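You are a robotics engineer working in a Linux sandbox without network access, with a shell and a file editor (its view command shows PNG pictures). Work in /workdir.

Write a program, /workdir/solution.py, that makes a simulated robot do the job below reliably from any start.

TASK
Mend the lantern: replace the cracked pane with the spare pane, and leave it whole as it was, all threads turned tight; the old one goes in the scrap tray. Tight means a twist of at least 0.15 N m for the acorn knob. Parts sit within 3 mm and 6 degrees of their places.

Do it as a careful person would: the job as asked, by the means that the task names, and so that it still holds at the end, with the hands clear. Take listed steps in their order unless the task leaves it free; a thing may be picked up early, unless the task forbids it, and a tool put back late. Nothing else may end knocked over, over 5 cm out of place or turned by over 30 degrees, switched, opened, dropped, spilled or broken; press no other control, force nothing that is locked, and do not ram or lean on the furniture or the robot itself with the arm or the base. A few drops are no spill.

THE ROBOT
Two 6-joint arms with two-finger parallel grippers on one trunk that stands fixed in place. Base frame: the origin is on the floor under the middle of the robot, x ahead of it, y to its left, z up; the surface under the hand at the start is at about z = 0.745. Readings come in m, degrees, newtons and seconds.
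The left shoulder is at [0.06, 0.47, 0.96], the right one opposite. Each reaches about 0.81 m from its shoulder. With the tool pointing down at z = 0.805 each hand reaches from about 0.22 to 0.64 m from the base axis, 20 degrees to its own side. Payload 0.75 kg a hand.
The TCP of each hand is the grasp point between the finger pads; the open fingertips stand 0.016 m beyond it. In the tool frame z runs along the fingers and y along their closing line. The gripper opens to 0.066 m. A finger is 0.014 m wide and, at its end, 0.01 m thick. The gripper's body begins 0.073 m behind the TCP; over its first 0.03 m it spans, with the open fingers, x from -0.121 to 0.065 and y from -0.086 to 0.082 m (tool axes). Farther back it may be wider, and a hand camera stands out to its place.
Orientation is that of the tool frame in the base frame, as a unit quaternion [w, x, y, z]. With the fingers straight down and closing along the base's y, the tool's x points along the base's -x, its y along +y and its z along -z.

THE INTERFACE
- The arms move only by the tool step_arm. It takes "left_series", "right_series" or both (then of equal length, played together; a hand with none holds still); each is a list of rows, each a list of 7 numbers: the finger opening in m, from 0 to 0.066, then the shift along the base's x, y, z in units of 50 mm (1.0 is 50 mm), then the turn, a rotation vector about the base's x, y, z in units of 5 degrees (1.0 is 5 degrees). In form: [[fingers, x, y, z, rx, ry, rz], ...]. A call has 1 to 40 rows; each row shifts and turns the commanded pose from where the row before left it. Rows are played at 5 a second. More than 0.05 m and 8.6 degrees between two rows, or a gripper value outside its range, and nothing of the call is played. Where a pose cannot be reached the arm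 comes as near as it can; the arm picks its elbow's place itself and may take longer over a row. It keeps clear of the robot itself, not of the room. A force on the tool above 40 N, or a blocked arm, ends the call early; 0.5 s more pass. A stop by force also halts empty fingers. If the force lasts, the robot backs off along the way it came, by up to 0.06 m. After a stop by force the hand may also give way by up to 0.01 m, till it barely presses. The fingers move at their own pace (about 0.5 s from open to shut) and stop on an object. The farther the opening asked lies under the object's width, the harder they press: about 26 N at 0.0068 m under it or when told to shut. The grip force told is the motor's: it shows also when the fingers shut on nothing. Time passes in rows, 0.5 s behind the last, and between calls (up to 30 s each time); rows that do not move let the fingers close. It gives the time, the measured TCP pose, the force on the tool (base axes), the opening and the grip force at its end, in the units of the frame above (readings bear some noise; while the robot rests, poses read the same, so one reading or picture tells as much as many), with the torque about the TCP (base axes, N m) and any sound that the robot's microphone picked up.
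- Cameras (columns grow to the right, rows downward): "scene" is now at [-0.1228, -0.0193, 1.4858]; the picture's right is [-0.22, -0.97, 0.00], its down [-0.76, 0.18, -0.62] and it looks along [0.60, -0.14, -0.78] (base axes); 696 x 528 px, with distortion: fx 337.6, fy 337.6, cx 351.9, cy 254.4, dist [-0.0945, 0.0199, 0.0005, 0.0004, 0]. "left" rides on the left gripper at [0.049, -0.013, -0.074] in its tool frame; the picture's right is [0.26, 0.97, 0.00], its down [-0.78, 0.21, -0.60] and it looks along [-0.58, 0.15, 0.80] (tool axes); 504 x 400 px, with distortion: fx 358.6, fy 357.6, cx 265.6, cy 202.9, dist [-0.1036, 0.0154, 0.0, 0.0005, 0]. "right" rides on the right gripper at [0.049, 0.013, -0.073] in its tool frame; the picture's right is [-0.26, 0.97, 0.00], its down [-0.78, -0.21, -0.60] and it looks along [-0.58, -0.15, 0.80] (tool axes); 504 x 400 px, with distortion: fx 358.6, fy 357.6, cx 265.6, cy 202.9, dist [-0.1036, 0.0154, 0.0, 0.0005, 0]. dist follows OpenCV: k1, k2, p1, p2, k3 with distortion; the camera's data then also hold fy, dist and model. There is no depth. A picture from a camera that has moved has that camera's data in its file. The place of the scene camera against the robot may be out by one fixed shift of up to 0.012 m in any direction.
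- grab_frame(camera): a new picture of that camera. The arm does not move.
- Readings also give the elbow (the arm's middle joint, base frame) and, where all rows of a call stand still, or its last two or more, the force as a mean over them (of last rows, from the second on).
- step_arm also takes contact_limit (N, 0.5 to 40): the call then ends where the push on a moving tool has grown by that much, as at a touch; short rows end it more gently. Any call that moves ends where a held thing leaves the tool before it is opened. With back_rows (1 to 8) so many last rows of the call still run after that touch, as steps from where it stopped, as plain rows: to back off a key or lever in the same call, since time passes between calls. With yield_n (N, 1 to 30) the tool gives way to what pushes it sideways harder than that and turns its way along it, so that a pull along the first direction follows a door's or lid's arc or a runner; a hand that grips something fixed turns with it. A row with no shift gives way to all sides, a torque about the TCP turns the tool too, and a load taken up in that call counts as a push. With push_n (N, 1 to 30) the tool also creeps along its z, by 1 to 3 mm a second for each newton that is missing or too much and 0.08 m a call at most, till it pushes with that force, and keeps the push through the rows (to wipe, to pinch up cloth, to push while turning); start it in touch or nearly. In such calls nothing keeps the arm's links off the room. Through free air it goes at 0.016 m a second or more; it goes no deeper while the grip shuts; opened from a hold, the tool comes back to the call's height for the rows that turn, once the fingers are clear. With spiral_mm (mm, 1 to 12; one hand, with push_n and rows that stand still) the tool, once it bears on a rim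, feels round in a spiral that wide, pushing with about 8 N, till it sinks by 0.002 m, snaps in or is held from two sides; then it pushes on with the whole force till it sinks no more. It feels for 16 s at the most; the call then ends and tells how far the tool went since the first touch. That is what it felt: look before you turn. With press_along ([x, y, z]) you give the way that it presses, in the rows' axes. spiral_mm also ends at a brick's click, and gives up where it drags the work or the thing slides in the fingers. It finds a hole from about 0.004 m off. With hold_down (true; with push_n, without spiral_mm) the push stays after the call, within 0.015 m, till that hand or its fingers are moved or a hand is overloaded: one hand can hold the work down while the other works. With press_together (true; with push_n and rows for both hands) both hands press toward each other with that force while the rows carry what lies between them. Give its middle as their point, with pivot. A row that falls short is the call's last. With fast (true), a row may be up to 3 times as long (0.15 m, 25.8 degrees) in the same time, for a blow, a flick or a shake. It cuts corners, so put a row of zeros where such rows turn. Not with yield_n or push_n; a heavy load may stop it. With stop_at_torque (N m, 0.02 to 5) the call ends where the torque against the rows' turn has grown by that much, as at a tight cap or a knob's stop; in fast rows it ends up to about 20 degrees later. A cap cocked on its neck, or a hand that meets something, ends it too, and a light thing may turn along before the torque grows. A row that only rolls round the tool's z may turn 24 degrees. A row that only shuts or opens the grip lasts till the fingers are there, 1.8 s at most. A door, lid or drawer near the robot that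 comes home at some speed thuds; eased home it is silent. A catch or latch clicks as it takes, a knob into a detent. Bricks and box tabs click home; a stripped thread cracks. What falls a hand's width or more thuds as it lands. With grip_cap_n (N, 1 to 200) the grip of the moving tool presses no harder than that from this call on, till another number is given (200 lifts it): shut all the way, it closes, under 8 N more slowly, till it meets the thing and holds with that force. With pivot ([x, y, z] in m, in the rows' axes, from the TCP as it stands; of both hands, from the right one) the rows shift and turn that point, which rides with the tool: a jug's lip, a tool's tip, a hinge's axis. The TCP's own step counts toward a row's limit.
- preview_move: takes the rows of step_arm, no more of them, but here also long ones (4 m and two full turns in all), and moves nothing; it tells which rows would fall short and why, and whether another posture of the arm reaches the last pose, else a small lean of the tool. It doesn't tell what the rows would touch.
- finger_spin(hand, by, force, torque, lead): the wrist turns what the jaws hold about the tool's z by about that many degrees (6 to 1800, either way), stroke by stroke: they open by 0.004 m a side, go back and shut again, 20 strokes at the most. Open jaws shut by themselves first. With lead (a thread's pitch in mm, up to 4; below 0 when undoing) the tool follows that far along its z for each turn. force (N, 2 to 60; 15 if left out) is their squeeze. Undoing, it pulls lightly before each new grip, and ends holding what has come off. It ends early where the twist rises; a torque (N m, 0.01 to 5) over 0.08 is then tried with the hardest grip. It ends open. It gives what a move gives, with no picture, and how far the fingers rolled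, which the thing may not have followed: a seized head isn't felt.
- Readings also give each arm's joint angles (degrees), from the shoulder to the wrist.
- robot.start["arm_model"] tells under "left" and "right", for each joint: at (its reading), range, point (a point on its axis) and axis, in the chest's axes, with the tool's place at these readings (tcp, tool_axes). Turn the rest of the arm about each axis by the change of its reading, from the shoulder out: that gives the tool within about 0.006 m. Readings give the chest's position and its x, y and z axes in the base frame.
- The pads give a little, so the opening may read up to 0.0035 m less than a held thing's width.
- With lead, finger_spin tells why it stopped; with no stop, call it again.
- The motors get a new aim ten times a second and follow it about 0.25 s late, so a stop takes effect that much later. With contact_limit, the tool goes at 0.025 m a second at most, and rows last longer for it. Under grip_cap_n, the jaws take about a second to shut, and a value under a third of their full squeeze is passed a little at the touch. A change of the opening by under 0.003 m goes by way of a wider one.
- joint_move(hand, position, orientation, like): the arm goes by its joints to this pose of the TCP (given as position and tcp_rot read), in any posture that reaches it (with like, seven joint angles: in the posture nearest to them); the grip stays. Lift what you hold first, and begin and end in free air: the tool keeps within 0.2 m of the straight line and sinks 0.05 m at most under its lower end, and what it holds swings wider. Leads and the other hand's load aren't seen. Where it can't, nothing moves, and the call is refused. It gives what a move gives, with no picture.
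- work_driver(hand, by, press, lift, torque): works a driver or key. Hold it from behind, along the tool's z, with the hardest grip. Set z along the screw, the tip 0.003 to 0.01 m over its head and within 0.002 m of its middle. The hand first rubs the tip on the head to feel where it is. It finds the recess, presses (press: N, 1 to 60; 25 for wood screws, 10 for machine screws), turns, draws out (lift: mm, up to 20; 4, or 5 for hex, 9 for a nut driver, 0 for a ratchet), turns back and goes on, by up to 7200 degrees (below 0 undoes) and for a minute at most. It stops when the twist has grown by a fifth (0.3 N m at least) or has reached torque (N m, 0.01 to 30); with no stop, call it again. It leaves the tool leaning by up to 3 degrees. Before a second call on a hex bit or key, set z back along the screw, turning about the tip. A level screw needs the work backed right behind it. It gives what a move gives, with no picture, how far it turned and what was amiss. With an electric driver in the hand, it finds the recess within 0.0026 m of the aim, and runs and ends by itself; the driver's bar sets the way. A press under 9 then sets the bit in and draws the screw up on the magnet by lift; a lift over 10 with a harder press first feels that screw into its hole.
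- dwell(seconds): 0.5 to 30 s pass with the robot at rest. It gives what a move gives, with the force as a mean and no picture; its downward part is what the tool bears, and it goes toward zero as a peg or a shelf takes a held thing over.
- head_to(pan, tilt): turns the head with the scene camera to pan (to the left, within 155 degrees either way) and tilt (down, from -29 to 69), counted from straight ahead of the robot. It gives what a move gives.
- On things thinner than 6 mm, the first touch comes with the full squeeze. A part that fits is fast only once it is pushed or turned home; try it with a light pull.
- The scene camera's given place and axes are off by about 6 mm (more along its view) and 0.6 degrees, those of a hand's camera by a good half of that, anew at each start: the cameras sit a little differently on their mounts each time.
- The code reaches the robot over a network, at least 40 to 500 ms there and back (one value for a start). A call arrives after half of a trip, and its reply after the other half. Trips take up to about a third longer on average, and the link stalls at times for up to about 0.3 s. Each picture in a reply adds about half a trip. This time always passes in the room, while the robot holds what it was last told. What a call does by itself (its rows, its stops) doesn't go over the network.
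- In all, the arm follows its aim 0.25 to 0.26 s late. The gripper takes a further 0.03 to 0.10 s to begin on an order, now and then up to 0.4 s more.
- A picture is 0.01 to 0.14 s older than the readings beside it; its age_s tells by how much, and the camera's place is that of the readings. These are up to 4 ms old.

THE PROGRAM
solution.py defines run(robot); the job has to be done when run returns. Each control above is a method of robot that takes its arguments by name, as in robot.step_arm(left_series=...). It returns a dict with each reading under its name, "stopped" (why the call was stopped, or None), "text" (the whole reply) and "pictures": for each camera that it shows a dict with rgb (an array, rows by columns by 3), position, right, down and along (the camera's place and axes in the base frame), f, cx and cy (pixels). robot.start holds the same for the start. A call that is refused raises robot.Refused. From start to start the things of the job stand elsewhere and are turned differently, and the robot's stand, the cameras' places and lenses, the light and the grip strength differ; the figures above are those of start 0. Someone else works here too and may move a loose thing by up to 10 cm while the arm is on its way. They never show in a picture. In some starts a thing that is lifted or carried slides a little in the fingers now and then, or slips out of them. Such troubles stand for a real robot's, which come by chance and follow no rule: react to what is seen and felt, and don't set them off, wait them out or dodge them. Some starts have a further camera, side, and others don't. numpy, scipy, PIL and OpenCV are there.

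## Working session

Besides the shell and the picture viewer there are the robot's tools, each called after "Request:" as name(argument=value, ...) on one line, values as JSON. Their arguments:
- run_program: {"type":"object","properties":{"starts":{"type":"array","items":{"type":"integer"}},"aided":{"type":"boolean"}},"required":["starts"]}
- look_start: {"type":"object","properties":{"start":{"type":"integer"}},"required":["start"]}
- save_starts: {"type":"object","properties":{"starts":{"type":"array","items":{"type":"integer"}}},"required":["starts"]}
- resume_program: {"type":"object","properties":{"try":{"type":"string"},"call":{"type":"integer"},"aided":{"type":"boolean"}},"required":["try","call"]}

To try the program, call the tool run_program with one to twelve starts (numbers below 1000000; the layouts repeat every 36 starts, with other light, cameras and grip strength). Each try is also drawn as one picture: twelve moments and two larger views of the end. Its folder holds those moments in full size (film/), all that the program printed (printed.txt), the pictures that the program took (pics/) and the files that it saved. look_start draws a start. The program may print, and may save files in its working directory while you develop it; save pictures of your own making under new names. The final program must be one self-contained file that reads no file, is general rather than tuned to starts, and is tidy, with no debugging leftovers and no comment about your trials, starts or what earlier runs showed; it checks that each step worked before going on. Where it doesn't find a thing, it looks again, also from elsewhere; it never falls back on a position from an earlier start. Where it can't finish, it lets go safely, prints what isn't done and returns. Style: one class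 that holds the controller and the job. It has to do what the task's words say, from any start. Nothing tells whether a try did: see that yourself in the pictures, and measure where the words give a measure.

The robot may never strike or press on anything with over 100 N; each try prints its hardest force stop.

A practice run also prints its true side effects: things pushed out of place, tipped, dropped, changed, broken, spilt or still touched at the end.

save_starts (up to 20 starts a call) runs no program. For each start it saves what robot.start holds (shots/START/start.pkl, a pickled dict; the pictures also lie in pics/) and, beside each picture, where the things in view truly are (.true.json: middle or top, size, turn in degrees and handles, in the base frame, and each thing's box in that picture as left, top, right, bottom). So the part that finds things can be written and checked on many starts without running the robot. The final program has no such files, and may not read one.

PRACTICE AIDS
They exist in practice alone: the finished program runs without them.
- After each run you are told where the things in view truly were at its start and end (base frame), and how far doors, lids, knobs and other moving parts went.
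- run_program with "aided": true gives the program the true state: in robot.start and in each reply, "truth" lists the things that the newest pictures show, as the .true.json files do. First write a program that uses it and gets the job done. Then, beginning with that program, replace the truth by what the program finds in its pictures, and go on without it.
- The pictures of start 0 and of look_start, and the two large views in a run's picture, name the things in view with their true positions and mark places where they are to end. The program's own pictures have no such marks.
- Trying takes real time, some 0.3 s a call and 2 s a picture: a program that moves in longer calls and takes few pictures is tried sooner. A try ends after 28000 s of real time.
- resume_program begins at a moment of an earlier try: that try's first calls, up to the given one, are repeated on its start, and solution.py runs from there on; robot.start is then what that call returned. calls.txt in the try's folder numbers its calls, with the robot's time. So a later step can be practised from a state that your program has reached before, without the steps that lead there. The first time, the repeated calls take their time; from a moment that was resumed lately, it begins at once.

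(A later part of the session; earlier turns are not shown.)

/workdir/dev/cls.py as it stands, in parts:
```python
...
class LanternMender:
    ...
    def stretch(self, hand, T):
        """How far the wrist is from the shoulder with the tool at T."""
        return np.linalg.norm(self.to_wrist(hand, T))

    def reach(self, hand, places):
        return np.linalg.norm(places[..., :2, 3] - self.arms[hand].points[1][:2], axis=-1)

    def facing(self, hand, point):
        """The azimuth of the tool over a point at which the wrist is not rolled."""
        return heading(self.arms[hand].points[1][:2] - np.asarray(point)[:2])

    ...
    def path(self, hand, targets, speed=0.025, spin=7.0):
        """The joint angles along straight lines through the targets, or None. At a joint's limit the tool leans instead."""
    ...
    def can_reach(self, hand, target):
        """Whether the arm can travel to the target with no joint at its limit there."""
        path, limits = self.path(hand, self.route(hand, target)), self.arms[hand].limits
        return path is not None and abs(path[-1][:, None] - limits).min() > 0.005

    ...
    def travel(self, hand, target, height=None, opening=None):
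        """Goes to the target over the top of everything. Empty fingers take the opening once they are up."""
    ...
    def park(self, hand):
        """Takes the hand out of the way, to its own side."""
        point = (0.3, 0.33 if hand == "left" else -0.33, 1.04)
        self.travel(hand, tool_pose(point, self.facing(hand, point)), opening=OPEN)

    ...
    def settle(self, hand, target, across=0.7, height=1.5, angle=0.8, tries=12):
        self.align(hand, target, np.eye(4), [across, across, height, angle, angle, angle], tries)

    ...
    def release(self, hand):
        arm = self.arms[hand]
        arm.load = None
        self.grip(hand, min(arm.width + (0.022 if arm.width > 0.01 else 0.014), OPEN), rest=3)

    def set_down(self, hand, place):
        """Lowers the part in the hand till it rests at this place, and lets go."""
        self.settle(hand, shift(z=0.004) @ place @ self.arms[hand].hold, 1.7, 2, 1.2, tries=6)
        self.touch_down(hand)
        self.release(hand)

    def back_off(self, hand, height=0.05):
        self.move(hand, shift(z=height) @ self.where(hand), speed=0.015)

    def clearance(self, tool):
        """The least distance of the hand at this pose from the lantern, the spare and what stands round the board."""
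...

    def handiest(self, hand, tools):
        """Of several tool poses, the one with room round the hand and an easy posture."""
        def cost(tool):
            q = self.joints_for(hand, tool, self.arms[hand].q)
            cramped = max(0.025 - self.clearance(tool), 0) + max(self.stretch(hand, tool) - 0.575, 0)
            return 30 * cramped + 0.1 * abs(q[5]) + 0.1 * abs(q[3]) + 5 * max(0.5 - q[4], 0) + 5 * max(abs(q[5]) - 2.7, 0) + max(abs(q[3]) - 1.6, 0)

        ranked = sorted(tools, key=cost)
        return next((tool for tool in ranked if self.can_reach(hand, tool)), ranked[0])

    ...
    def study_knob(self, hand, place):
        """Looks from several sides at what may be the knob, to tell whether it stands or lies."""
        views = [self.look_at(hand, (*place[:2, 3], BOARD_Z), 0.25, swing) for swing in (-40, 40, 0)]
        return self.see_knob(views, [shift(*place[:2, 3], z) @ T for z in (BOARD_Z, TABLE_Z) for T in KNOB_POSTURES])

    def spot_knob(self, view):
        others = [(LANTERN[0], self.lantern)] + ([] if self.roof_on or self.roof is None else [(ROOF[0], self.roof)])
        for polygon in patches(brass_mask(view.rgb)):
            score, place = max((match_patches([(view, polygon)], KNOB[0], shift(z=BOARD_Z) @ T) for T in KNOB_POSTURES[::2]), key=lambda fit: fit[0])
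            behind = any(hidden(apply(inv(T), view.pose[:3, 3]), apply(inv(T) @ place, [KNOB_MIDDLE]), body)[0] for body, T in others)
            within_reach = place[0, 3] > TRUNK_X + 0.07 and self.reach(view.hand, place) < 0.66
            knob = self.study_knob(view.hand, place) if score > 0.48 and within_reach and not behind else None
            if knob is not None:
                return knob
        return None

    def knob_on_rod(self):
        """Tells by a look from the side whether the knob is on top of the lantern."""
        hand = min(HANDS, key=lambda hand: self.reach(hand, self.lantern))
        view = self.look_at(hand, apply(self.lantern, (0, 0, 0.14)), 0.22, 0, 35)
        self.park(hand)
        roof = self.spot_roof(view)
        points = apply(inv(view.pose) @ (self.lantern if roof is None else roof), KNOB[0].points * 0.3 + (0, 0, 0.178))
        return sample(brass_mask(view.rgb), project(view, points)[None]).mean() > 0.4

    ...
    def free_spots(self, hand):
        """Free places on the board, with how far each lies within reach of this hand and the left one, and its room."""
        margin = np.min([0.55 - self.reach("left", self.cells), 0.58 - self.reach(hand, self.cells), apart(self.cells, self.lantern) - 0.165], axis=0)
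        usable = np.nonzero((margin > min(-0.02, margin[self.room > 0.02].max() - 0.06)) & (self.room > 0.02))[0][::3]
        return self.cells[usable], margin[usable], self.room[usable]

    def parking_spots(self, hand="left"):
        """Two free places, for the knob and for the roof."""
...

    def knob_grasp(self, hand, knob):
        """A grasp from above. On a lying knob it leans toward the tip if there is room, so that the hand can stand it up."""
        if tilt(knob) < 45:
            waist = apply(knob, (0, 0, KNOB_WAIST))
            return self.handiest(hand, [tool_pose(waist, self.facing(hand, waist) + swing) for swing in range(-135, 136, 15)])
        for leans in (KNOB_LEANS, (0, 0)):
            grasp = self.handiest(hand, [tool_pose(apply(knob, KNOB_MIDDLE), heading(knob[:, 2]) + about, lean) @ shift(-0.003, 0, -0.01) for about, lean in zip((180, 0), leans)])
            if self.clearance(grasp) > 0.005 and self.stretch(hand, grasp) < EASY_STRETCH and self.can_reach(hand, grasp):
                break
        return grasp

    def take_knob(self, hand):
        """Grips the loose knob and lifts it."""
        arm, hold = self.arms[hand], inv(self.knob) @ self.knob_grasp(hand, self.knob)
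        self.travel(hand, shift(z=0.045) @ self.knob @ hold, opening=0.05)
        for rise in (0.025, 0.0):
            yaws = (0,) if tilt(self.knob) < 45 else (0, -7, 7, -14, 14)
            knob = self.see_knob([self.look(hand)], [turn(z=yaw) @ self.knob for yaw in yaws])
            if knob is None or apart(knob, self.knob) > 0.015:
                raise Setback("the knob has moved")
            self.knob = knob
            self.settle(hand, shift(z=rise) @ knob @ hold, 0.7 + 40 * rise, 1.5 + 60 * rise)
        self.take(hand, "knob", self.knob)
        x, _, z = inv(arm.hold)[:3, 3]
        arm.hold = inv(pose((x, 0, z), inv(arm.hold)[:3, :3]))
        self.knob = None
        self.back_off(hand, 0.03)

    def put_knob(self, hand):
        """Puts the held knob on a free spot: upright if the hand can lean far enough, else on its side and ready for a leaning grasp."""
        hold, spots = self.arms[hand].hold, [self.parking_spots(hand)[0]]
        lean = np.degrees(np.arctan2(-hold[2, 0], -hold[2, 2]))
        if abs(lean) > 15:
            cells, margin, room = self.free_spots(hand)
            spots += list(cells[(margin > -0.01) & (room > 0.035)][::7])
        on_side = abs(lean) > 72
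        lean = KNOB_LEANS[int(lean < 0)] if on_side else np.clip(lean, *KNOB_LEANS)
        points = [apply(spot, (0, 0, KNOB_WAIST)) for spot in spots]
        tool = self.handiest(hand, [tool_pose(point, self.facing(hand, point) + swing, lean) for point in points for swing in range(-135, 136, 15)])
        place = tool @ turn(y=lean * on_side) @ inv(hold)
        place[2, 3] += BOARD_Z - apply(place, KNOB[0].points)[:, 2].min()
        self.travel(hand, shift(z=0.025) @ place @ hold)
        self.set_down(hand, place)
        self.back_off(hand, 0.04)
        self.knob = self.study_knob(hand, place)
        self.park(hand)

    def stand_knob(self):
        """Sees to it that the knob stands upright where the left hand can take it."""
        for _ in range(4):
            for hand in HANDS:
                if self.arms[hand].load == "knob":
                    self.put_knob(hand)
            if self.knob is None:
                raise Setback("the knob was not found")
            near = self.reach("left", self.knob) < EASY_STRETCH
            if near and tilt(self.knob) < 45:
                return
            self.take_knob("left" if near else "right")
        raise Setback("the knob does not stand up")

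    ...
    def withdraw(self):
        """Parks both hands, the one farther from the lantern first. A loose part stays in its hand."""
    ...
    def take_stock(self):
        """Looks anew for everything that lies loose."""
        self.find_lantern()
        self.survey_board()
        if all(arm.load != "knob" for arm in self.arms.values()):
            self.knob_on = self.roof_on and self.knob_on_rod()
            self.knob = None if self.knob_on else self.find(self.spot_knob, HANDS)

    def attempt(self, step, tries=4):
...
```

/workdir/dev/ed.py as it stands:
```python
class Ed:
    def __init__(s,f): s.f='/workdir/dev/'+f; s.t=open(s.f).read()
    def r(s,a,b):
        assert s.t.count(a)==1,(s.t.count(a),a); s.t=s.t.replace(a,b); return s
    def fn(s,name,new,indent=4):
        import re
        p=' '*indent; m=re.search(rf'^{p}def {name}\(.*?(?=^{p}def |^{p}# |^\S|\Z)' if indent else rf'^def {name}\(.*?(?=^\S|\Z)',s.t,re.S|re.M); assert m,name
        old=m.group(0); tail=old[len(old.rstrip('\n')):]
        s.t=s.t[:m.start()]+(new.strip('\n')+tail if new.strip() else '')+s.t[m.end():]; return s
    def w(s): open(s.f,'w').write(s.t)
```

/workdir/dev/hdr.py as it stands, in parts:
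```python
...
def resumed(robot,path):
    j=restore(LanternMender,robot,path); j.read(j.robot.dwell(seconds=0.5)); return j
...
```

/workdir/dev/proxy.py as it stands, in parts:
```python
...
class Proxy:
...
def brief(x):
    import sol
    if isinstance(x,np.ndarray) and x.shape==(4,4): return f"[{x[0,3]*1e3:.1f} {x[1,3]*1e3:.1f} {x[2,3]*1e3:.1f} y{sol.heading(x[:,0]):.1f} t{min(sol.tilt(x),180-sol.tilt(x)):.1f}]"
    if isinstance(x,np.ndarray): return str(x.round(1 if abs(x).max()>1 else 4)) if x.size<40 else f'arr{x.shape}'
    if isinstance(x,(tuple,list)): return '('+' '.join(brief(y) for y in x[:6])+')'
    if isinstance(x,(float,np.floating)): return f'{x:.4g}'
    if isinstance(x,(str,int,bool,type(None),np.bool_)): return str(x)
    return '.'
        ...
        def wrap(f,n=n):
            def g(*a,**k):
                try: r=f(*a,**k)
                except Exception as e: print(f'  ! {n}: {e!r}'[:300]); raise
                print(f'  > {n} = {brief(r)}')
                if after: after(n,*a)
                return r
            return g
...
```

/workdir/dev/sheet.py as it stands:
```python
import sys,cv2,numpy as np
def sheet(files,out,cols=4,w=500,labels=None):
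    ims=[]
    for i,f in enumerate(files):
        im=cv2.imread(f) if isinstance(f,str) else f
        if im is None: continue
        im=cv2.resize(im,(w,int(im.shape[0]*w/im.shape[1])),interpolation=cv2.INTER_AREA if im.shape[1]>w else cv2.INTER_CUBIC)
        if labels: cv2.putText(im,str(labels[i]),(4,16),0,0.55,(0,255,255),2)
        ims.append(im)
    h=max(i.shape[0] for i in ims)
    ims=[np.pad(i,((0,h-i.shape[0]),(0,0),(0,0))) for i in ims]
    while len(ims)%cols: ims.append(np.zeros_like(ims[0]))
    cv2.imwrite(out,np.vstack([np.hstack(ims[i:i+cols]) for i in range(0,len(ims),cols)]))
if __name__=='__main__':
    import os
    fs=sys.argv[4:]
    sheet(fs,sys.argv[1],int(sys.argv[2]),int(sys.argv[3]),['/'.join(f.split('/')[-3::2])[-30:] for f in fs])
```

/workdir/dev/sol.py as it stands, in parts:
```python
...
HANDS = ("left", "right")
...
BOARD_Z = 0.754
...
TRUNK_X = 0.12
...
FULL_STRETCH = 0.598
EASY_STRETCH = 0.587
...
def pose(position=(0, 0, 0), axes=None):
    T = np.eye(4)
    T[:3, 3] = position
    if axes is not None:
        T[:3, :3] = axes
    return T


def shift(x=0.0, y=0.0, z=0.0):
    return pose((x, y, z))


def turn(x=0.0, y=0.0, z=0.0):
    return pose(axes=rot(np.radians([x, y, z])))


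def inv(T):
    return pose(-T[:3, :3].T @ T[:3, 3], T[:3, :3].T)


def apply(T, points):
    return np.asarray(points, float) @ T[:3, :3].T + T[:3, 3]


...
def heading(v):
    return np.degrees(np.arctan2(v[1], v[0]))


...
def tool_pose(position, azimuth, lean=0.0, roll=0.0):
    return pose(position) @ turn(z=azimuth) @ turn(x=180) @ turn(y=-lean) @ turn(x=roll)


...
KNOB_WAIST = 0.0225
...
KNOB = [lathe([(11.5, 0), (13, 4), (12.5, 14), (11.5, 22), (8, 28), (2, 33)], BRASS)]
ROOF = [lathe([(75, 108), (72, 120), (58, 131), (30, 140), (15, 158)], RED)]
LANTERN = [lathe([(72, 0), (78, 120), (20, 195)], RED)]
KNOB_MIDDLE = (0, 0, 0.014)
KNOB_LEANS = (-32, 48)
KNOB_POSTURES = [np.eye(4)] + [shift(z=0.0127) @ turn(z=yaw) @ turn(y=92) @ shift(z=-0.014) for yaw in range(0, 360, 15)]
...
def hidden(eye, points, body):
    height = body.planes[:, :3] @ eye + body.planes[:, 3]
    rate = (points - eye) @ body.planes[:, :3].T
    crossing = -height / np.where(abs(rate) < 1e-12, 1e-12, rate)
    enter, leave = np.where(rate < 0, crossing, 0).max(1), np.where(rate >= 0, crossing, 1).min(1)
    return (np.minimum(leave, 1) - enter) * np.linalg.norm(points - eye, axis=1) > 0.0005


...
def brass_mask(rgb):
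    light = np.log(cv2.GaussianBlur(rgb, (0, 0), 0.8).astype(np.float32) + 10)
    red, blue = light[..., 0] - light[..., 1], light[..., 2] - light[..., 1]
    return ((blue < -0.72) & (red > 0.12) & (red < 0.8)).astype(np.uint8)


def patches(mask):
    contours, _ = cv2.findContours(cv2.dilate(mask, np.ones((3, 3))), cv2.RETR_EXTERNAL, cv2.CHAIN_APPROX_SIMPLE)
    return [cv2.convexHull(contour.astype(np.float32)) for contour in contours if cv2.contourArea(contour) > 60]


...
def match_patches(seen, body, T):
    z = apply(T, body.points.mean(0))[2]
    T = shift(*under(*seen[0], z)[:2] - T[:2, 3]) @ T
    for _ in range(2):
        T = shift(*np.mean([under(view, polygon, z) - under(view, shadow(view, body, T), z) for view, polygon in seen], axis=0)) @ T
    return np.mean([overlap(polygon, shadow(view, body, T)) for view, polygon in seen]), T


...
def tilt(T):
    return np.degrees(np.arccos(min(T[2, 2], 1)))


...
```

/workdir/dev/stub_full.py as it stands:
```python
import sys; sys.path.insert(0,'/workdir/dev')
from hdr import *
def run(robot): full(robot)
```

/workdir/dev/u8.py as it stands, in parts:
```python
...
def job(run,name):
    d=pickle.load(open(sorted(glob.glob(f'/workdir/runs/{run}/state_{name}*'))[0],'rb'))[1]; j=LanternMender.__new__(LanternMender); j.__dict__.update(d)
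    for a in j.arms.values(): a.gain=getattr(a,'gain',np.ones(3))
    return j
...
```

View /workdir/dev/a.png

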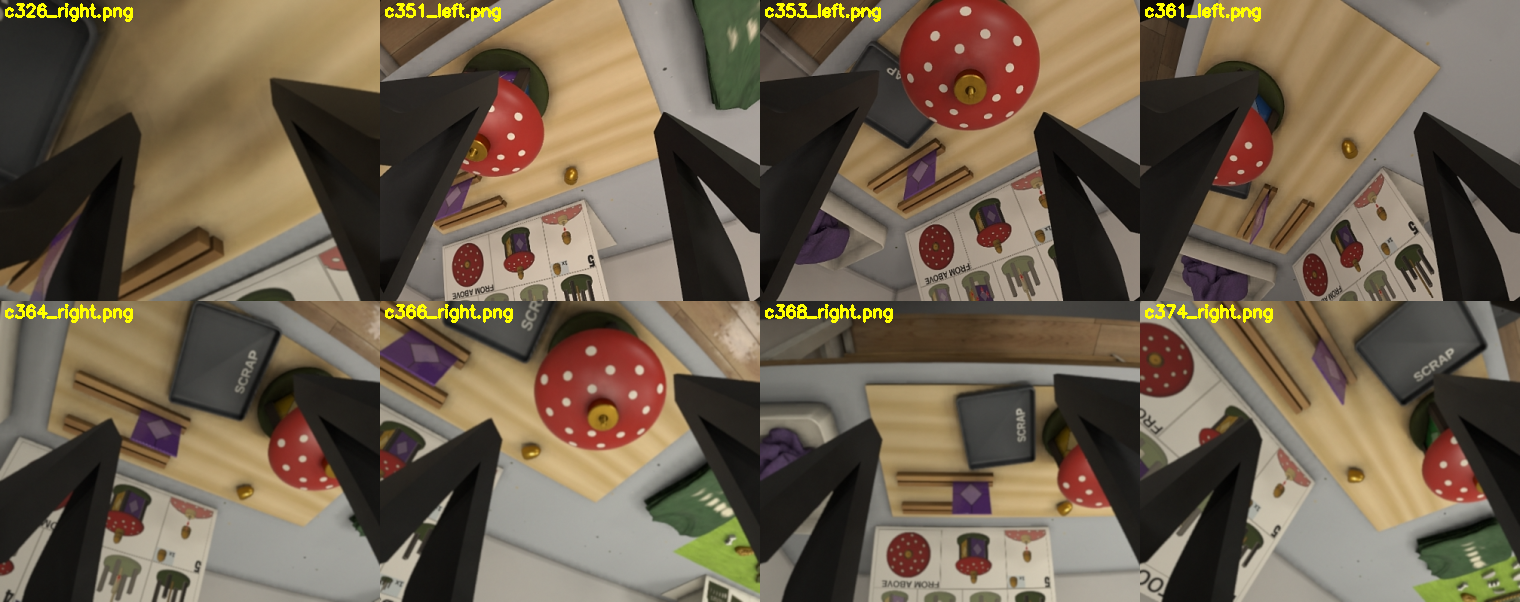

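```bash
cd /workdir/dev; cat > e.py <<'EOF'
from ed import Ed
e=Ed('cls.py')
e.fn('knob_grasp','''    def knob_grasp(self, hand, knob):
        """A grasp from above that leans where the arm is too short. On a lying knob it leans toward the tip if it can, so as to stand it up."""
        if tilt(knob) < 45:
            waist, leans = apply(knob, (0, 0, KNOB_WAIST)), (0,) if self.reach(hand, knob) < EASY_STRETCH else (15, 30, 45)
            choices = [[tool_pose(waist, self.facing(hand, waist) + swing, lean) for swing in range(-135, 136, 15)] for lean in leans]
        else:
            ways = [zip((180, 0), KNOB_LEANS)]
            ways += [[(about, lean) for about in (skew, -skew, 180 + skew, 180 - skew)] for skew in (0, 15, 30, 45) for lean in (0, 15, 30, 45)]
            choices = [[tool_pose(apply(knob, KNOB_MIDDLE), heading(knob[:, 2]) + about, lean) @ shift(-0.003, 0, -0.01) for about, lean in way] for way in ways]
        grasps = [self.handiest(hand, tools) for tools in choices]
        return max(grasps, key=lambda T: (self.stretch(hand, T) < FULL_STRETCH and self.can_reach(hand, T), min(self.clearance(T), 0.005)))
''')
e.r('''        x, _, z = inv(arm.hold)[:3, 3]
        arm.hold = inv(pose((x, 0, z), inv(arm.hold)[:3, :3]))
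''','''        held = inv(arm.hold) @ shift(*KNOB_MIDDLE)
        arm.hold = shift(*KNOB_MIDDLE) @ inv(shift(held[0, 3], 0, held[2, 3]) @ turn(y=np.degrees(np.arctan2(held[0, 2], held[2, 2]))))
''')
e.fn('put_knob','''    def put_knob(self, hand):
        """Puts the held knob on a free spot: upright if the hand can lean far enough, else on its side and ready for a leaning grasp."""
        hold, spots = self.arms[hand].hold, [self.parking_spots(hand)[0]]
        needed = np.degrees(np.arctan2(-hold[2, 0], -hold[2, 2]))
        if abs(needed) > 10:
            cells, margin, room = self.free_spots(hand)
            spots += list(cells[(margin > -0.01) & (room > 0.035)][::7])
        lean = later = np.clip(needed, *KNOB_LEANS)
        if abs(needed - lean) > 25:
            lean, later = needed - 92 * np.sign(needed), KNOB_LEANS[int(needed < 0)]
        points = [apply(spot, (0, 0, KNOB_WAIST)) for spot in spots]
        tools = [tool_pose(point, self.facing(hand, point) + swing, lean) for point in points for swing in range(-135, 136, 15)]
        place = self.handiest(hand, tools, turn(y=lean - later)) @ inv(hold)
        place[2, 3] += BOARD_Z - apply(place, KNOB[0].points)[:, 2].min()
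        self.travel(hand, shift(z=0.025) @ place @ hold)
        self.set_down(hand, place)
        self.back_off(hand, 0.04)
        self.knob = self.study_knob(hand, place)
        self.park(hand)
''')
e.r('''    def handiest(self, hand, tools):
        """Of several tool poses, the one with room round the hand and an easy posture."""''','''    def handiest(self, hand, tools, then=None):
        """Of several tool poses, the one with room round the hand and an easy posture, also after a further turn if one is given."""''')
e.r("ranked = sorted(tools, key=cost)","ranked = sorted(tools, key=cost if then is None else lambda tool: cost(tool) + cost(tool @ then))")
e.r('''            near = self.reach("left", self.knob) < EASY_STRETCH
            if near and tilt(self.knob) < 45:
                return
            self.take_knob("left" if near else "right")
''','''            if self.reach("left", self.knob) < EASY_STRETCH and tilt(self.knob) < 45:
                return
            self.take_knob(self.nearer(self.knob))
''')
e.r('''    def facing(self, hand, point):''','''    def nearer(self, place):
        return min(HANDS, key=lambda hand: self.reach(hand, place))

    def facing(self, hand, point):''')
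e.r("hand = min(HANDS, key=lambda hand: self.reach(hand, self.lantern))","hand = self.nearer(self.lantern)")
e.fn('spot_knob','''    def spot_knob(self, view):
        others = [(LANTERN[0], self.lantern)] + ([] if self.roof_on or self.roof is None else [(ROOF[0], self.roof)])
        fits = [max((match_patches([(view, polygon)], KNOB[0], shift(z=BOARD_Z) @ T) for T in KNOB_POSTURES[::2]), key=lambda fit: fit[0])
                for polygon in patches(brass_mask(view.rgb))]
        for score, place in sorted(fits, key=lambda fit: -fit[0]):
            behind = any(hidden(apply(inv(T), view.pose[:3, 3]), apply(inv(T) @ place, [KNOB_MIDDLE]), body)[0] for body, T in others)
            within_reach = place[0, 3] > TRUNK_X + 0.07 and self.reach(view.hand, place) < 0.7
            knob = self.study_knob(view.hand, place) if score > 0.48 and within_reach and not behind else None
            if knob is not None:
                return knob
        return None
''')
e.w()
EOF
python3 e.py; ./mk; cat > u9.py <<'EOF'
from u8 import *
from proxy import brief
import time
run='048_start14'; j=job(run,'remove_knob_375')
for xy in ((.57,.04),(.52,.0),(.55,.2),(.3,.3),(.3,-.05)):
  for T in [KNOB_POSTURES[0]]+KNOB_POSTURES[1::3]:
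    k=shift(*xy,BOARD_Z)@T; h=j.nearer(k); t=time.time(); g=j.knob_grasp(h,k)
    print(xy,h[0],'tip',round(heading(k[:,2])),brief(g),'skew',round(wrap(2*(heading(g[:,0])-heading(k[:,2])))/2),'st %.3f cl %.3f'%(j.stretch(h,g),j.clearance(g)),j.can_reach(h,g),'%.1fs'%(time.time()-t))
EOF
python3 u9.py
```

```text
(0.57, 0.04) l tip 0 [570.0 40.0 776.5 y154.9 t30.0] skew -25 st 0.570 cl 0.021 True 2.7s
(0.57, 0.04) l tip 0 [567.7 40.6 776.9 y165.0 t30.0] skew -15 st 0.575 cl 0.011 True 8.9s
(0.57, 0.04) l tip 45 [565.1 40.0 775.9 y180.0 t45.0] skew -45 st 0.564 cl -0.039 True 11.0s
(0.57, 0.04) l tip 90 [569.4 42.3 776.9 y105.0 t30.0] skew 15 st 0.585 cl 0.028 True 8.4s
(0.57, 0.04) l tip 135 [564.5 45.5 773.6 y-45.0 t32.0] skew 0 st 0.553 cl 0.006 True 9.6s
(0.57, 0.04) l tip 180 [567.7 40.6 776.9 y165.0 t30.0] skew -15 st 0.575 cl 0.011 True 7.4s
(0.57, 0.04) l tip -135 [565.1 40.0 775.9 y-180.0 t45.0] skew -45 st 0.564 cl -0.039 True 12.8s
(0.57, 0.04) l tip -90 [569.4 42.3 776.9 y105.0 t30.0] skew 15 st 0.585 cl 0.028 True 9.5s
(0.57, 0.04) l tip -45 [568.3 41.7 776.9 y135.0 t30.0] skew 0 st 0.564 cl 0.011 True 11.4s
(0.52, 0.0) r tip 0 [520.0 0.0 776.5 y-89.4 t45.0] skew -89 st 0.567 cl 0.015 True 3.6s
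(0.52, 0.0) r tip 0 [517.6 -0.0 776.9 y180.0 t30.0] skew 0 st 0.589 cl -0.020 True 10.5s
(0.52, 0.0) r tip 45 [520.0 -2.4 776.9 y-90.0 t30.0] skew 45 st 0.588 cl 0.006 True 11.4s
(0.52, 0.0) r tip 90 [520.0 -2.4 776.9 y-90.0 t30.0] skew 0 st 0.588 cl 0.006 True 9.7s
(0.52, 0.0) r tip 135 [520.0 -2.4 776.9 y-90.0 t30.0] skew -45 st 0.588 cl 0.006 True 9.1s
(0.52, 0.0) r tip 180 [517.6 -0.0 776.9 y180.0 t30.0] skew 0 st 0.589 cl -0.020 True 7.7s
(0.52, 0.0) l tip -135 [520.0 4.9 775.9 y90.0 t45.0] skew 45 st 0.563 cl -0.008 True 10.5s
(0.52, 0.0) l tip -90 [520.0 4.9 775.9 y90.0 t45.0] skew 0 st 0.563 cl -0.008 True 10.7s
(0.52, 0.0) l tip -45 [520.0 4.9 775.9 y90.0 t45.0] skew -45 st 0.563 cl -0.008 True 12.3s
(0.55, 0.2) l tip 0 [550.0 200.0 776.5 y121.1 t0.0] skew -59 st 0.559 cl 0.027 True 0.4s
(0.55, 0.2) l tip 0 [553.0 200.0 776.7 y180.0 t0.0] skew 0 st 0.561 cl 0.014 True 4.4s
(0.55, 0.2) l tip 45 [547.9 197.9 776.7 y45.0 t0.0] skew 0 st 0.558 cl 0.024 True 3.5s
(0.55, 0.2) l tip 90 [550.0 197.0 776.7 y90.0 t0.0] skew 0 st 0.560 cl 0.037 True 3.5s
(0.55, 0.2) l tip 135 [552.1 197.9 776.7 y135.0 t0.0] skew 0 st 0.562 cl 0.022 True 3.1s
(0.55, 0.2) l tip 180 [542.2 200.0 773.6 y-0.0 t32.0] skew 0 st 0.462 cl 0.012 True 3.8s
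(0.55, 0.2) l tip -135 [546.2 196.2 775.6 y-135.0 t48.0] skew 0 st 0.539 cl 0.007 True 3.4s
(0.55, 0.2) l tip -90 [550.0 197.0 776.7 y90.0 t0.0] skew 0 st 0.560 cl 0.037 True 3.4s
(0.55, 0.2) l tip -45 [552.1 197.9 776.7 y135.0 t0.0] skew 0 st 0.562 cl 0.022 True 3.9s
(0.3, 0.3) l tip 0 [300.0 300.0 776.5 y144.7 t0.0] skew -35 st 0.293 cl -0.009 True 0.2s
(0.3, 0.3) l tip 0 [300.2 300.2 777.1 y-135.0 t15.0] skew 45 st 0.289 cl -0.008 True 2.9s
(0.3, 0.3) l tip 45 [300.2 300.2 777.1 y-135.0 t15.0] skew 0 st 0.289 cl -0.008 True 2.1s
(0.3, 0.3) l tip 90 [300.2 300.2 777.1 y-135.0 t15.0] skew -45 st 0.289 cl -0.008 True 3.0s
(0.3, 0.3) l tip 135 [303.0 300.0 776.7 y180.0 t0.0] skew 45 st 0.296 cl -0.009 True 6.0s
(0.3, 0.3) l tip 180 [300.2 300.2 777.1 y-135.0 t15.0] skew 45 st 0.289 cl -0.008 True 2.7s
(0.3, 0.3) l tip -135 [300.2 300.2 777.1 y-135.0 t15.0] skew 0 st 0.289 cl -0.008 True 2.6s
(0.3, 0.3) l tip -90 [300.2 300.2 777.1 y-135.0 t15.0] skew -45 st 0.289 cl -0.008 True 2.1s
(0.3, 0.3) l tip -45 [303.0 300.0 776.7 y180.0 t0.0] skew 45 st 0.296 cl -0.009 True 5.6s
(0.3, -0.05) r tip 0 [300.0 -50.0 776.5 y-104.8 t0.0] skew 75 st 0.483 cl -0.025 True 0.3s
(0.3, -0.05) r tip 0 [300.3 -50.0 777.1 y180.0 t15.0] skew 0 st 0.459 cl -0.009 True 2.1s
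(0.3, -0.05) r tip 45 [300.0 -49.7 777.1 y-90.0 t15.0] skew 45 st 0.439 cl -0.009 True 3.2s
(0.3, -0.05) r tip 90 [301.3 -54.8 775.9 y-75.0 t45.0] skew 15 st 0.395 cl -0.006 True 2.4s
(0.3, -0.05) r tip 135 [301.3 -54.8 775.9 y-75.0 t45.0] skew -30 st 0.395 cl -0.006 True 2.2s
(0.3, -0.05) r tip 180 [300.3 -50.0 777.1 y180.0 t15.0] skew 0 st 0.459 cl -0.009 True 2.8s
(0.3, -0.05) r tip -135 [300.0 -49.7 777.1 y-90.0 t15.0] skew 45 st 0.439 cl -0.009 True 3.1s
(0.3, -0.05) r tip -90 [301.3 -54.8 775.9 y-75.0 t45.0] skew 15 st 0.395 cl -0.006 True 3.4s
(0.3, -0.05) r tip -45 [301.3 -54.8 775.9 y-75.0 t45.0] skew -30 st 0.395 cl -0.006 True 2.7s
```

```bash
cd /workdir/dev; cat > e.py <<'EOF'
from ed import Ed
e=Ed('cls.py')
e.r('''        grasps = [self.handiest(hand, tools) for tools in choices]
        return max(grasps, key=lambda T: (self.stretch(hand, T) < FULL_STRETCH and self.can_reach(hand, T), min(self.clearance(T), 0.005)))
''','''        grasps = [self.handiest(hand, tools) for tools in choices]
        merits = [(self.stretch(hand, T) < FULL_STRETCH and self.can_reach(hand, T)) + min(self.clearance(T), 0.005) for T in grasps]
        return grasps[np.argmax(merits - 0.0005 * np.arange(len(grasps)))]
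''')
e.w()
EOF
python3 e.py; ./mk; cd /workdir; cat > solution.py <<'EOF'
import sys; sys.path.insert(0,'/workdir/dev')
from hdr import *
def run(robot):
    j=resumed(robot,'/workdir/runs/043_start14/state_remove_roof_185.pkl')
    for x,y,sw,lean,glean in [(0.57,0.08,0,25,25),(0.56,0.04,0,52,0),(0.55,0.08,-25,52,0),(0.5,0.2,0,52,0),(0.46,0.18,-130,45,0)]:
        if glean: j.knob_grasp=lambda h,k: tool_pose(apply(k,(0,0,KNOB_WAIST)),j.facing(h,k[:3,3])-(90 if k[0,3]<0.42 else 0),glean)
        j.take_knob('left'); j.__dict__.pop('knob_grasp',0)
        T=tool_pose((x,y,0.78 if glean else 0.787),j.facing('left',(x,y))+sw,lean); print('  > clear',j.clearance(T))
        try: j.travel('left',T)
        except Exception as e: print('  > harness',e)
        j.release('left'); j.robot.dwell(seconds=2)
        j.withdraw(); j.take_stock()
        if not j.attempt(j.remove_knob): break
EOF
```

```text
(no output)
```

Request:
resume_program(try="043_start14", call=185, aided=true)

```text
start 14: the program ran to its end; ended at 1226 s after 433 calls; force stops 0; side effects: none; picture: runs/049_start14/film.png
truly, at the start (base frame, m): lantern frame middle [0.419, 0.078, 0.838], turned -61.0 degrees; spare pane middle [0.492, -0.172, 0.8], turned -90.0 degrees; green pane middle [0.453, 0.097, 0.814], turned 119.0 degrees; blue pane middle [0.4, 0.112, 0.814], turned -151.0 degrees; toadstool roof middle [0.419, 0.078, 0.887], turned -61.0 degrees; acorn knob middle [0.419, 0.078, 0.928], turned -61.0 degrees; cracked pane middle [0.385, 0.059, 0.814], turned -61.0 degrees; scrap tray top [0.374, -0.128, 0.758], turned -170.0 degrees; scrap tray middle [0.374, -0.128, 0.763], turned -170.0 degrees; lantern project board middle [0.456, -0.057, 0.756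], turned -90.0 degrees; folded green t-shirt middle [0.457, 0.405, 0.776], turned -89.0 degrees; folded green t-shirt middle [0.467, 0.409, 0.755], turned -91.0 degrees
truly, at the end (base frame, m): lantern frame middle [0.377, 0.023, 0.838], turned -118.0 degrees; spare pane middle [0.493, -0.172, 0.8], turned -90.0 degrees; blue pane middle [0.395, 0.057, 0.814], turned 152.0 degrees; toadstool roof middle [0.377, 0.023, 0.887], turned -115.0 degrees; acorn knob middle [0.503, 0.139, 0.77], turned 44.0 degrees; cracked pane middle [0.342, 0.041, 0.814], turned -118.0 degrees; scrap tray top [0.373, -0.128, 0.758], turned -170.0 degrees; folded green t-shirt middle [0.457, 0.405, 0.776], turned -89.0 degrees; folded green t-shirt middle [0.467, 0.409, 0.755], turned -91.0 degrees; scrap tray middle [0.373, -0.128, 0.763], turned -170.0 degrees; purple t-shirt middle [0.481, -0.538, 0.783]; laundry tray middle [0.477, -0.53, 0.772], turned -90.0 degrees; lantern project board middle [0.455, -0.057, 0.756], turned -90.0 degrees
```

```bash
cd /workdir; dev/ev 049 "acorn knob" 150 | grep -v "parking_spots\|knob_on_rod"
```

```text
  > clear 0.023915274999095692
  > study_knob = [571.3 78.5 756.4 y0.0 t0.0]
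== take_stock #211-236 cpu 4s L [377.9 22.3 754.0 y-117.4 t0.0]
   TRUE acorn knob [571, 78, 770] y-135.0 t0 
  > knob_grasp = [571.3 78.5 778.9 y142.6 t15.0]
  > study_knob = [531.3 178.4 756.1 y0.0 t0.0]
== remove_knob #236-263 cpu 9s L [377.9 22.3 754.0 y-117.4 t0.0]
   TRUE acorn knob [531, 178, 770] y-130.0 t0 
  > knob_grasp = [531.3 178.4 778.6 y148.2 t0.0]
  > clear -0.016256292133714743
  > study_knob = [593.9 74.6 768.2 y-15.0 t88.0]
== take_stock #283-308 cpu 4s L [376.9 21.6 754.0 y-116.3 t0.0]
   TRUE acorn knob [578, 78, 766] y89.0 t93 
  > knob_grasp = [572.8 80.3 774.6 y-15.0 t32.0]
  > study_knob = [500.4 134.3 756.8 y0.0 t0.0]
== remove_knob #308-331 cpu 13s L [376.9 21.6 754.0 y-116.3 t0.0]
   TRUE acorn knob [501, 134, 770] y88.0 t0 
  > knob_grasp = [500.4 134.3 779.3 y-172.3 t0.0]
  > clear 0.025875947093523737
  > study_knob = [559.3 63.3 767.6 y-75.0 t88.0]
== take_stock #351-376 cpu 5s L [378.8 21.9 754.0 y-115.3 t0.0]
   TRUE acorn knob [554, 78, 766] y23.0 t93 
  > knob_grasp = [554.3 82.1 776.0 y105.0 t48.0]
!! remove_knob #378 Setback('the knob has moved') @ take_knob < stand_knob < remove_knob
   TRUE acorn knob [554, 78, 766] y23.0 t93 
  > study_knob = [560.8 65.0 769.2 y-60.0 t88.0]
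== take_stock #384-409 cpu 5s L [378.9 22.0 754.0 y-115.3 t0.0]
   TRUE acorn knob [554, 78, 766] y23.0 t93 
  > knob_grasp = [549.9 84.0 775.6 y-60.0 t32.0]
  > study_knob = [528.4 174.8 756.6 y0.0 t0.0]
== remove_knob #409-434 cpu 14s L [378.9 22.0 754.0 y-115.3 t0.0]
   TRUE acorn knob [528, 174, 770] y-97.0 t0 
  > knob_grasp = [528.4 174.8 779.1 y147.8 t0.0]
  > clear -0.001018494706232092
  > harness the arm cannot go that way
  > study_knob = [527.2 176.1 756.5 y0.0 t0.0]
== take_stock #456-481 cpu 4s L [378.3 22.4 754.0 y-115.3 t0.0]
   TRUE acorn knob [527, 175, 770] y-98.0 t0 
== remove_knob #481-481 cpu 0s L [378.3 22.4 754.0 y-115.3 t0.0]
   TRUE acorn knob [527, 175, 770] y-98.0 t0 
  > knob_grasp = [527.2 176.1 779.0 y147.8 t0.0]
  > clear 0.018624417536062515
  > study_knob = [451.8 179.8 769.6 y-165.0 t88.0]
== take_stock #499-524 cpu 4s L [378.7 22.4 754.0 y-115.2 t0.0]
   TRUE acorn knob [468, 183, 766] y101.0 t93 
  > knob_grasp = [472.8 185.4 776.0 y-165.0 t32.0]
!! remove_knob #533 Setback('stopped in row 3 (left hand): the held thing left the tool; the commanded pose is now the measured one') @ play < move < 
   TRUE acorn knob [550, 183, 766] y-24.0 t93 
  > study_knob = [554.7 199.5 768.7 y75.0 t88.0]
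== take_stock #540-565 cpu 5s L [378.7 21.9 754.0 y-115.3 t0.0]
   TRUE acorn knob [550, 183, 766] y-24.0 t93 
  > knob_grasp = [550.3 183.1 778.2 y75.0 t0.0]
  > study_knob = [422.8 204.4 769.0 y165.0 t88.0]
  > knob_grasp = [443.9 198.7 775.4 y165.0 t32.0]
  > study_knob = [502.5 139.9 756.3 y0.0 t0.0]
== remove_knob #565-618 cpu 23s L [378.7 21.9 754.0 y-115.3 t0.0]
   TRUE acorn knob [503, 139, 770] y44.0 t0 
```

```bash
cd /workdir; dev/rg 049 524 533 140; dev/rg 046 440 451 140; cd runs/049_start14; python3 ../../dev/sheet.py /workdir/dev/a.png 3 380 c378_left.png $(ls c52[5-9]_left.png)
```

```text
#524 L 8 p=299.8 328.5 1041.0 F=5 -3 1 Tz=-0.02 w=66.0 gf=0
== take_stock #499-524 cpu 4s L [378.7 22.4 754.0 y-115.2 t0.0]
  > knob_grasp = [472.8 185.4 776.0 y-165.0 t32.0]
#525 L 19 p=470.0 185.5 819.0 F=2 -1 2 Tz=-0.04 w=50.1 gf=0
#526 pic left
#527 L 2 p=473.5 184.1 797.6 F=-8 3 2 Tz=-0.04 w=50.1 gf=0
#528 pic left
#529 L 2 p=474.6 185.7 773.0 F=-7 4 5 Tz=-0.05 w=49.8 gf=0
#530 L 2 grip_cap_n=200 p=475.2 184.5 773.0 F=-4 1 6 Tz=-0.02 w=23.2 gf=33
#531 L 4 p=473.6 186.6 794.8 F=11 -6 -4 Tz=0.07 w=23.2 gf=33
  > parking_spots = ([350.0 190.0 754.0 y0.0 t0.0] [495.0 160.0 754.0 y0.0 t0.0])
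#532 L 37 p=504.9 133.1 811.2 F=-2 1 2 Tz=-0.12 w=0.1 gf=19
#533 L 3 p=502.9 133.0 795.4 F=7 -2 -4 Tz=0.15 w=0.1 gf=20 stopped in row 3 (left hand): the held thing left the tool; the commanded pose is
!! remove_knob #533 Setback('stopped in row 3 (left hand): the held thing left the tool; the commanded pose is now the measured one') @ play
remove knob: stopped in row 3 (left hand): the held thing left the tool; the commanded pose is now the measured one
#440 L 2 p=366.2 203.1 771.0 F=1 0 3 Tz=0.03 w=50.3 gf=0
#441 L 2 p=366.2 203.2 770.8 F=1 -0 3 Tz=0.01 w=50.3 gf=0
#442 L 2 p=366.0 203.3 770.6 F=-0 0 2 Tz=0.04 w=50.3 gf=0
#443 L 2 p=365.9 203.4 770.5 F=1 -0 2 Tz=0.03 w=50.3 gf=0
#444 L 2 p=365.5 203.9 770.4 F=-0 0 0 Tz=0.02 w=50.3 gf=0
#445 L 2 p=365.1 204.7 770.8 F=-2 3 -0 Tz=0.02 w=50.3 gf=0
#446 L 2 p=364.3 202.4 771.7 F=-0 1 0 Tz=0.03 w=50.3 gf=0
#447 L 2 p=365.1 201.2 772.0 F=-2 2 1 Tz=-0.03 w=50.3 gf=0
#448 L 2 p=366.7 202.2 772.0 F=-1 -1 0 Tz=-0.03 w=50.3 gf=0
#449 L 2 grip_cap_n=200 p=367.5 201.0 772.0 F=2 -2 -1 Tz=-0.04 w=23.2 gf=33
#450 L 4 p=366.7 202.3 798.9 F=0 -2 -4 Tz=0.02 w=23.2 gf=33
  > parking_spots = ([340.0 190.0 754.0 y0.0 t0.0] [495.0 160.0 754.0 y0.0 t0.0])
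#451 L 19 p=366.6 201.8 951.5 F=0 -0 2 Tz=-0.02 w=0.1 gf=23 stopped in row 8 (left hand): the held thing left the tool; the commanded pose i
!! remove_knob #451 Setback('stopped in row 8 (left hand): the held thing left the tool; the commanded pose is now the measured one') @ play
remove knob: stopped in row 8 (left hand): the held thing left the tool; the commanded pose is now the measured one
```

View /workdir/dev/a.png

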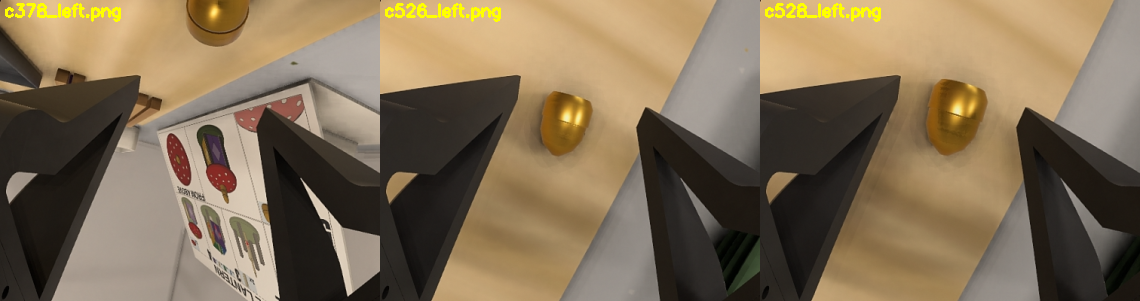

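```bash
cd /workdir/dev; cat > e.py <<'EOF'
from ed import Ed
e=Ed('cls.py')
e.r("self.travel(hand, shift(z=0.045) @ self.knob @ hold, opening=0.05)","self.travel(hand, self.knob @ hold @ shift(z=-0.045), opening=0.05)")
e.r("self.settle(hand, shift(z=rise) @ knob @ hold, 0.7 + 40 * rise, 1.5 + 60 * rise)","self.settle(hand, knob @ hold @ shift(z=-rise), 0.7 + 40 * rise, 1.5 + 60 * rise)")
e.w()
EOF
python3 e.py; ./mk; cp stub_full.py ../solution.py
```

```text
(no output)
```

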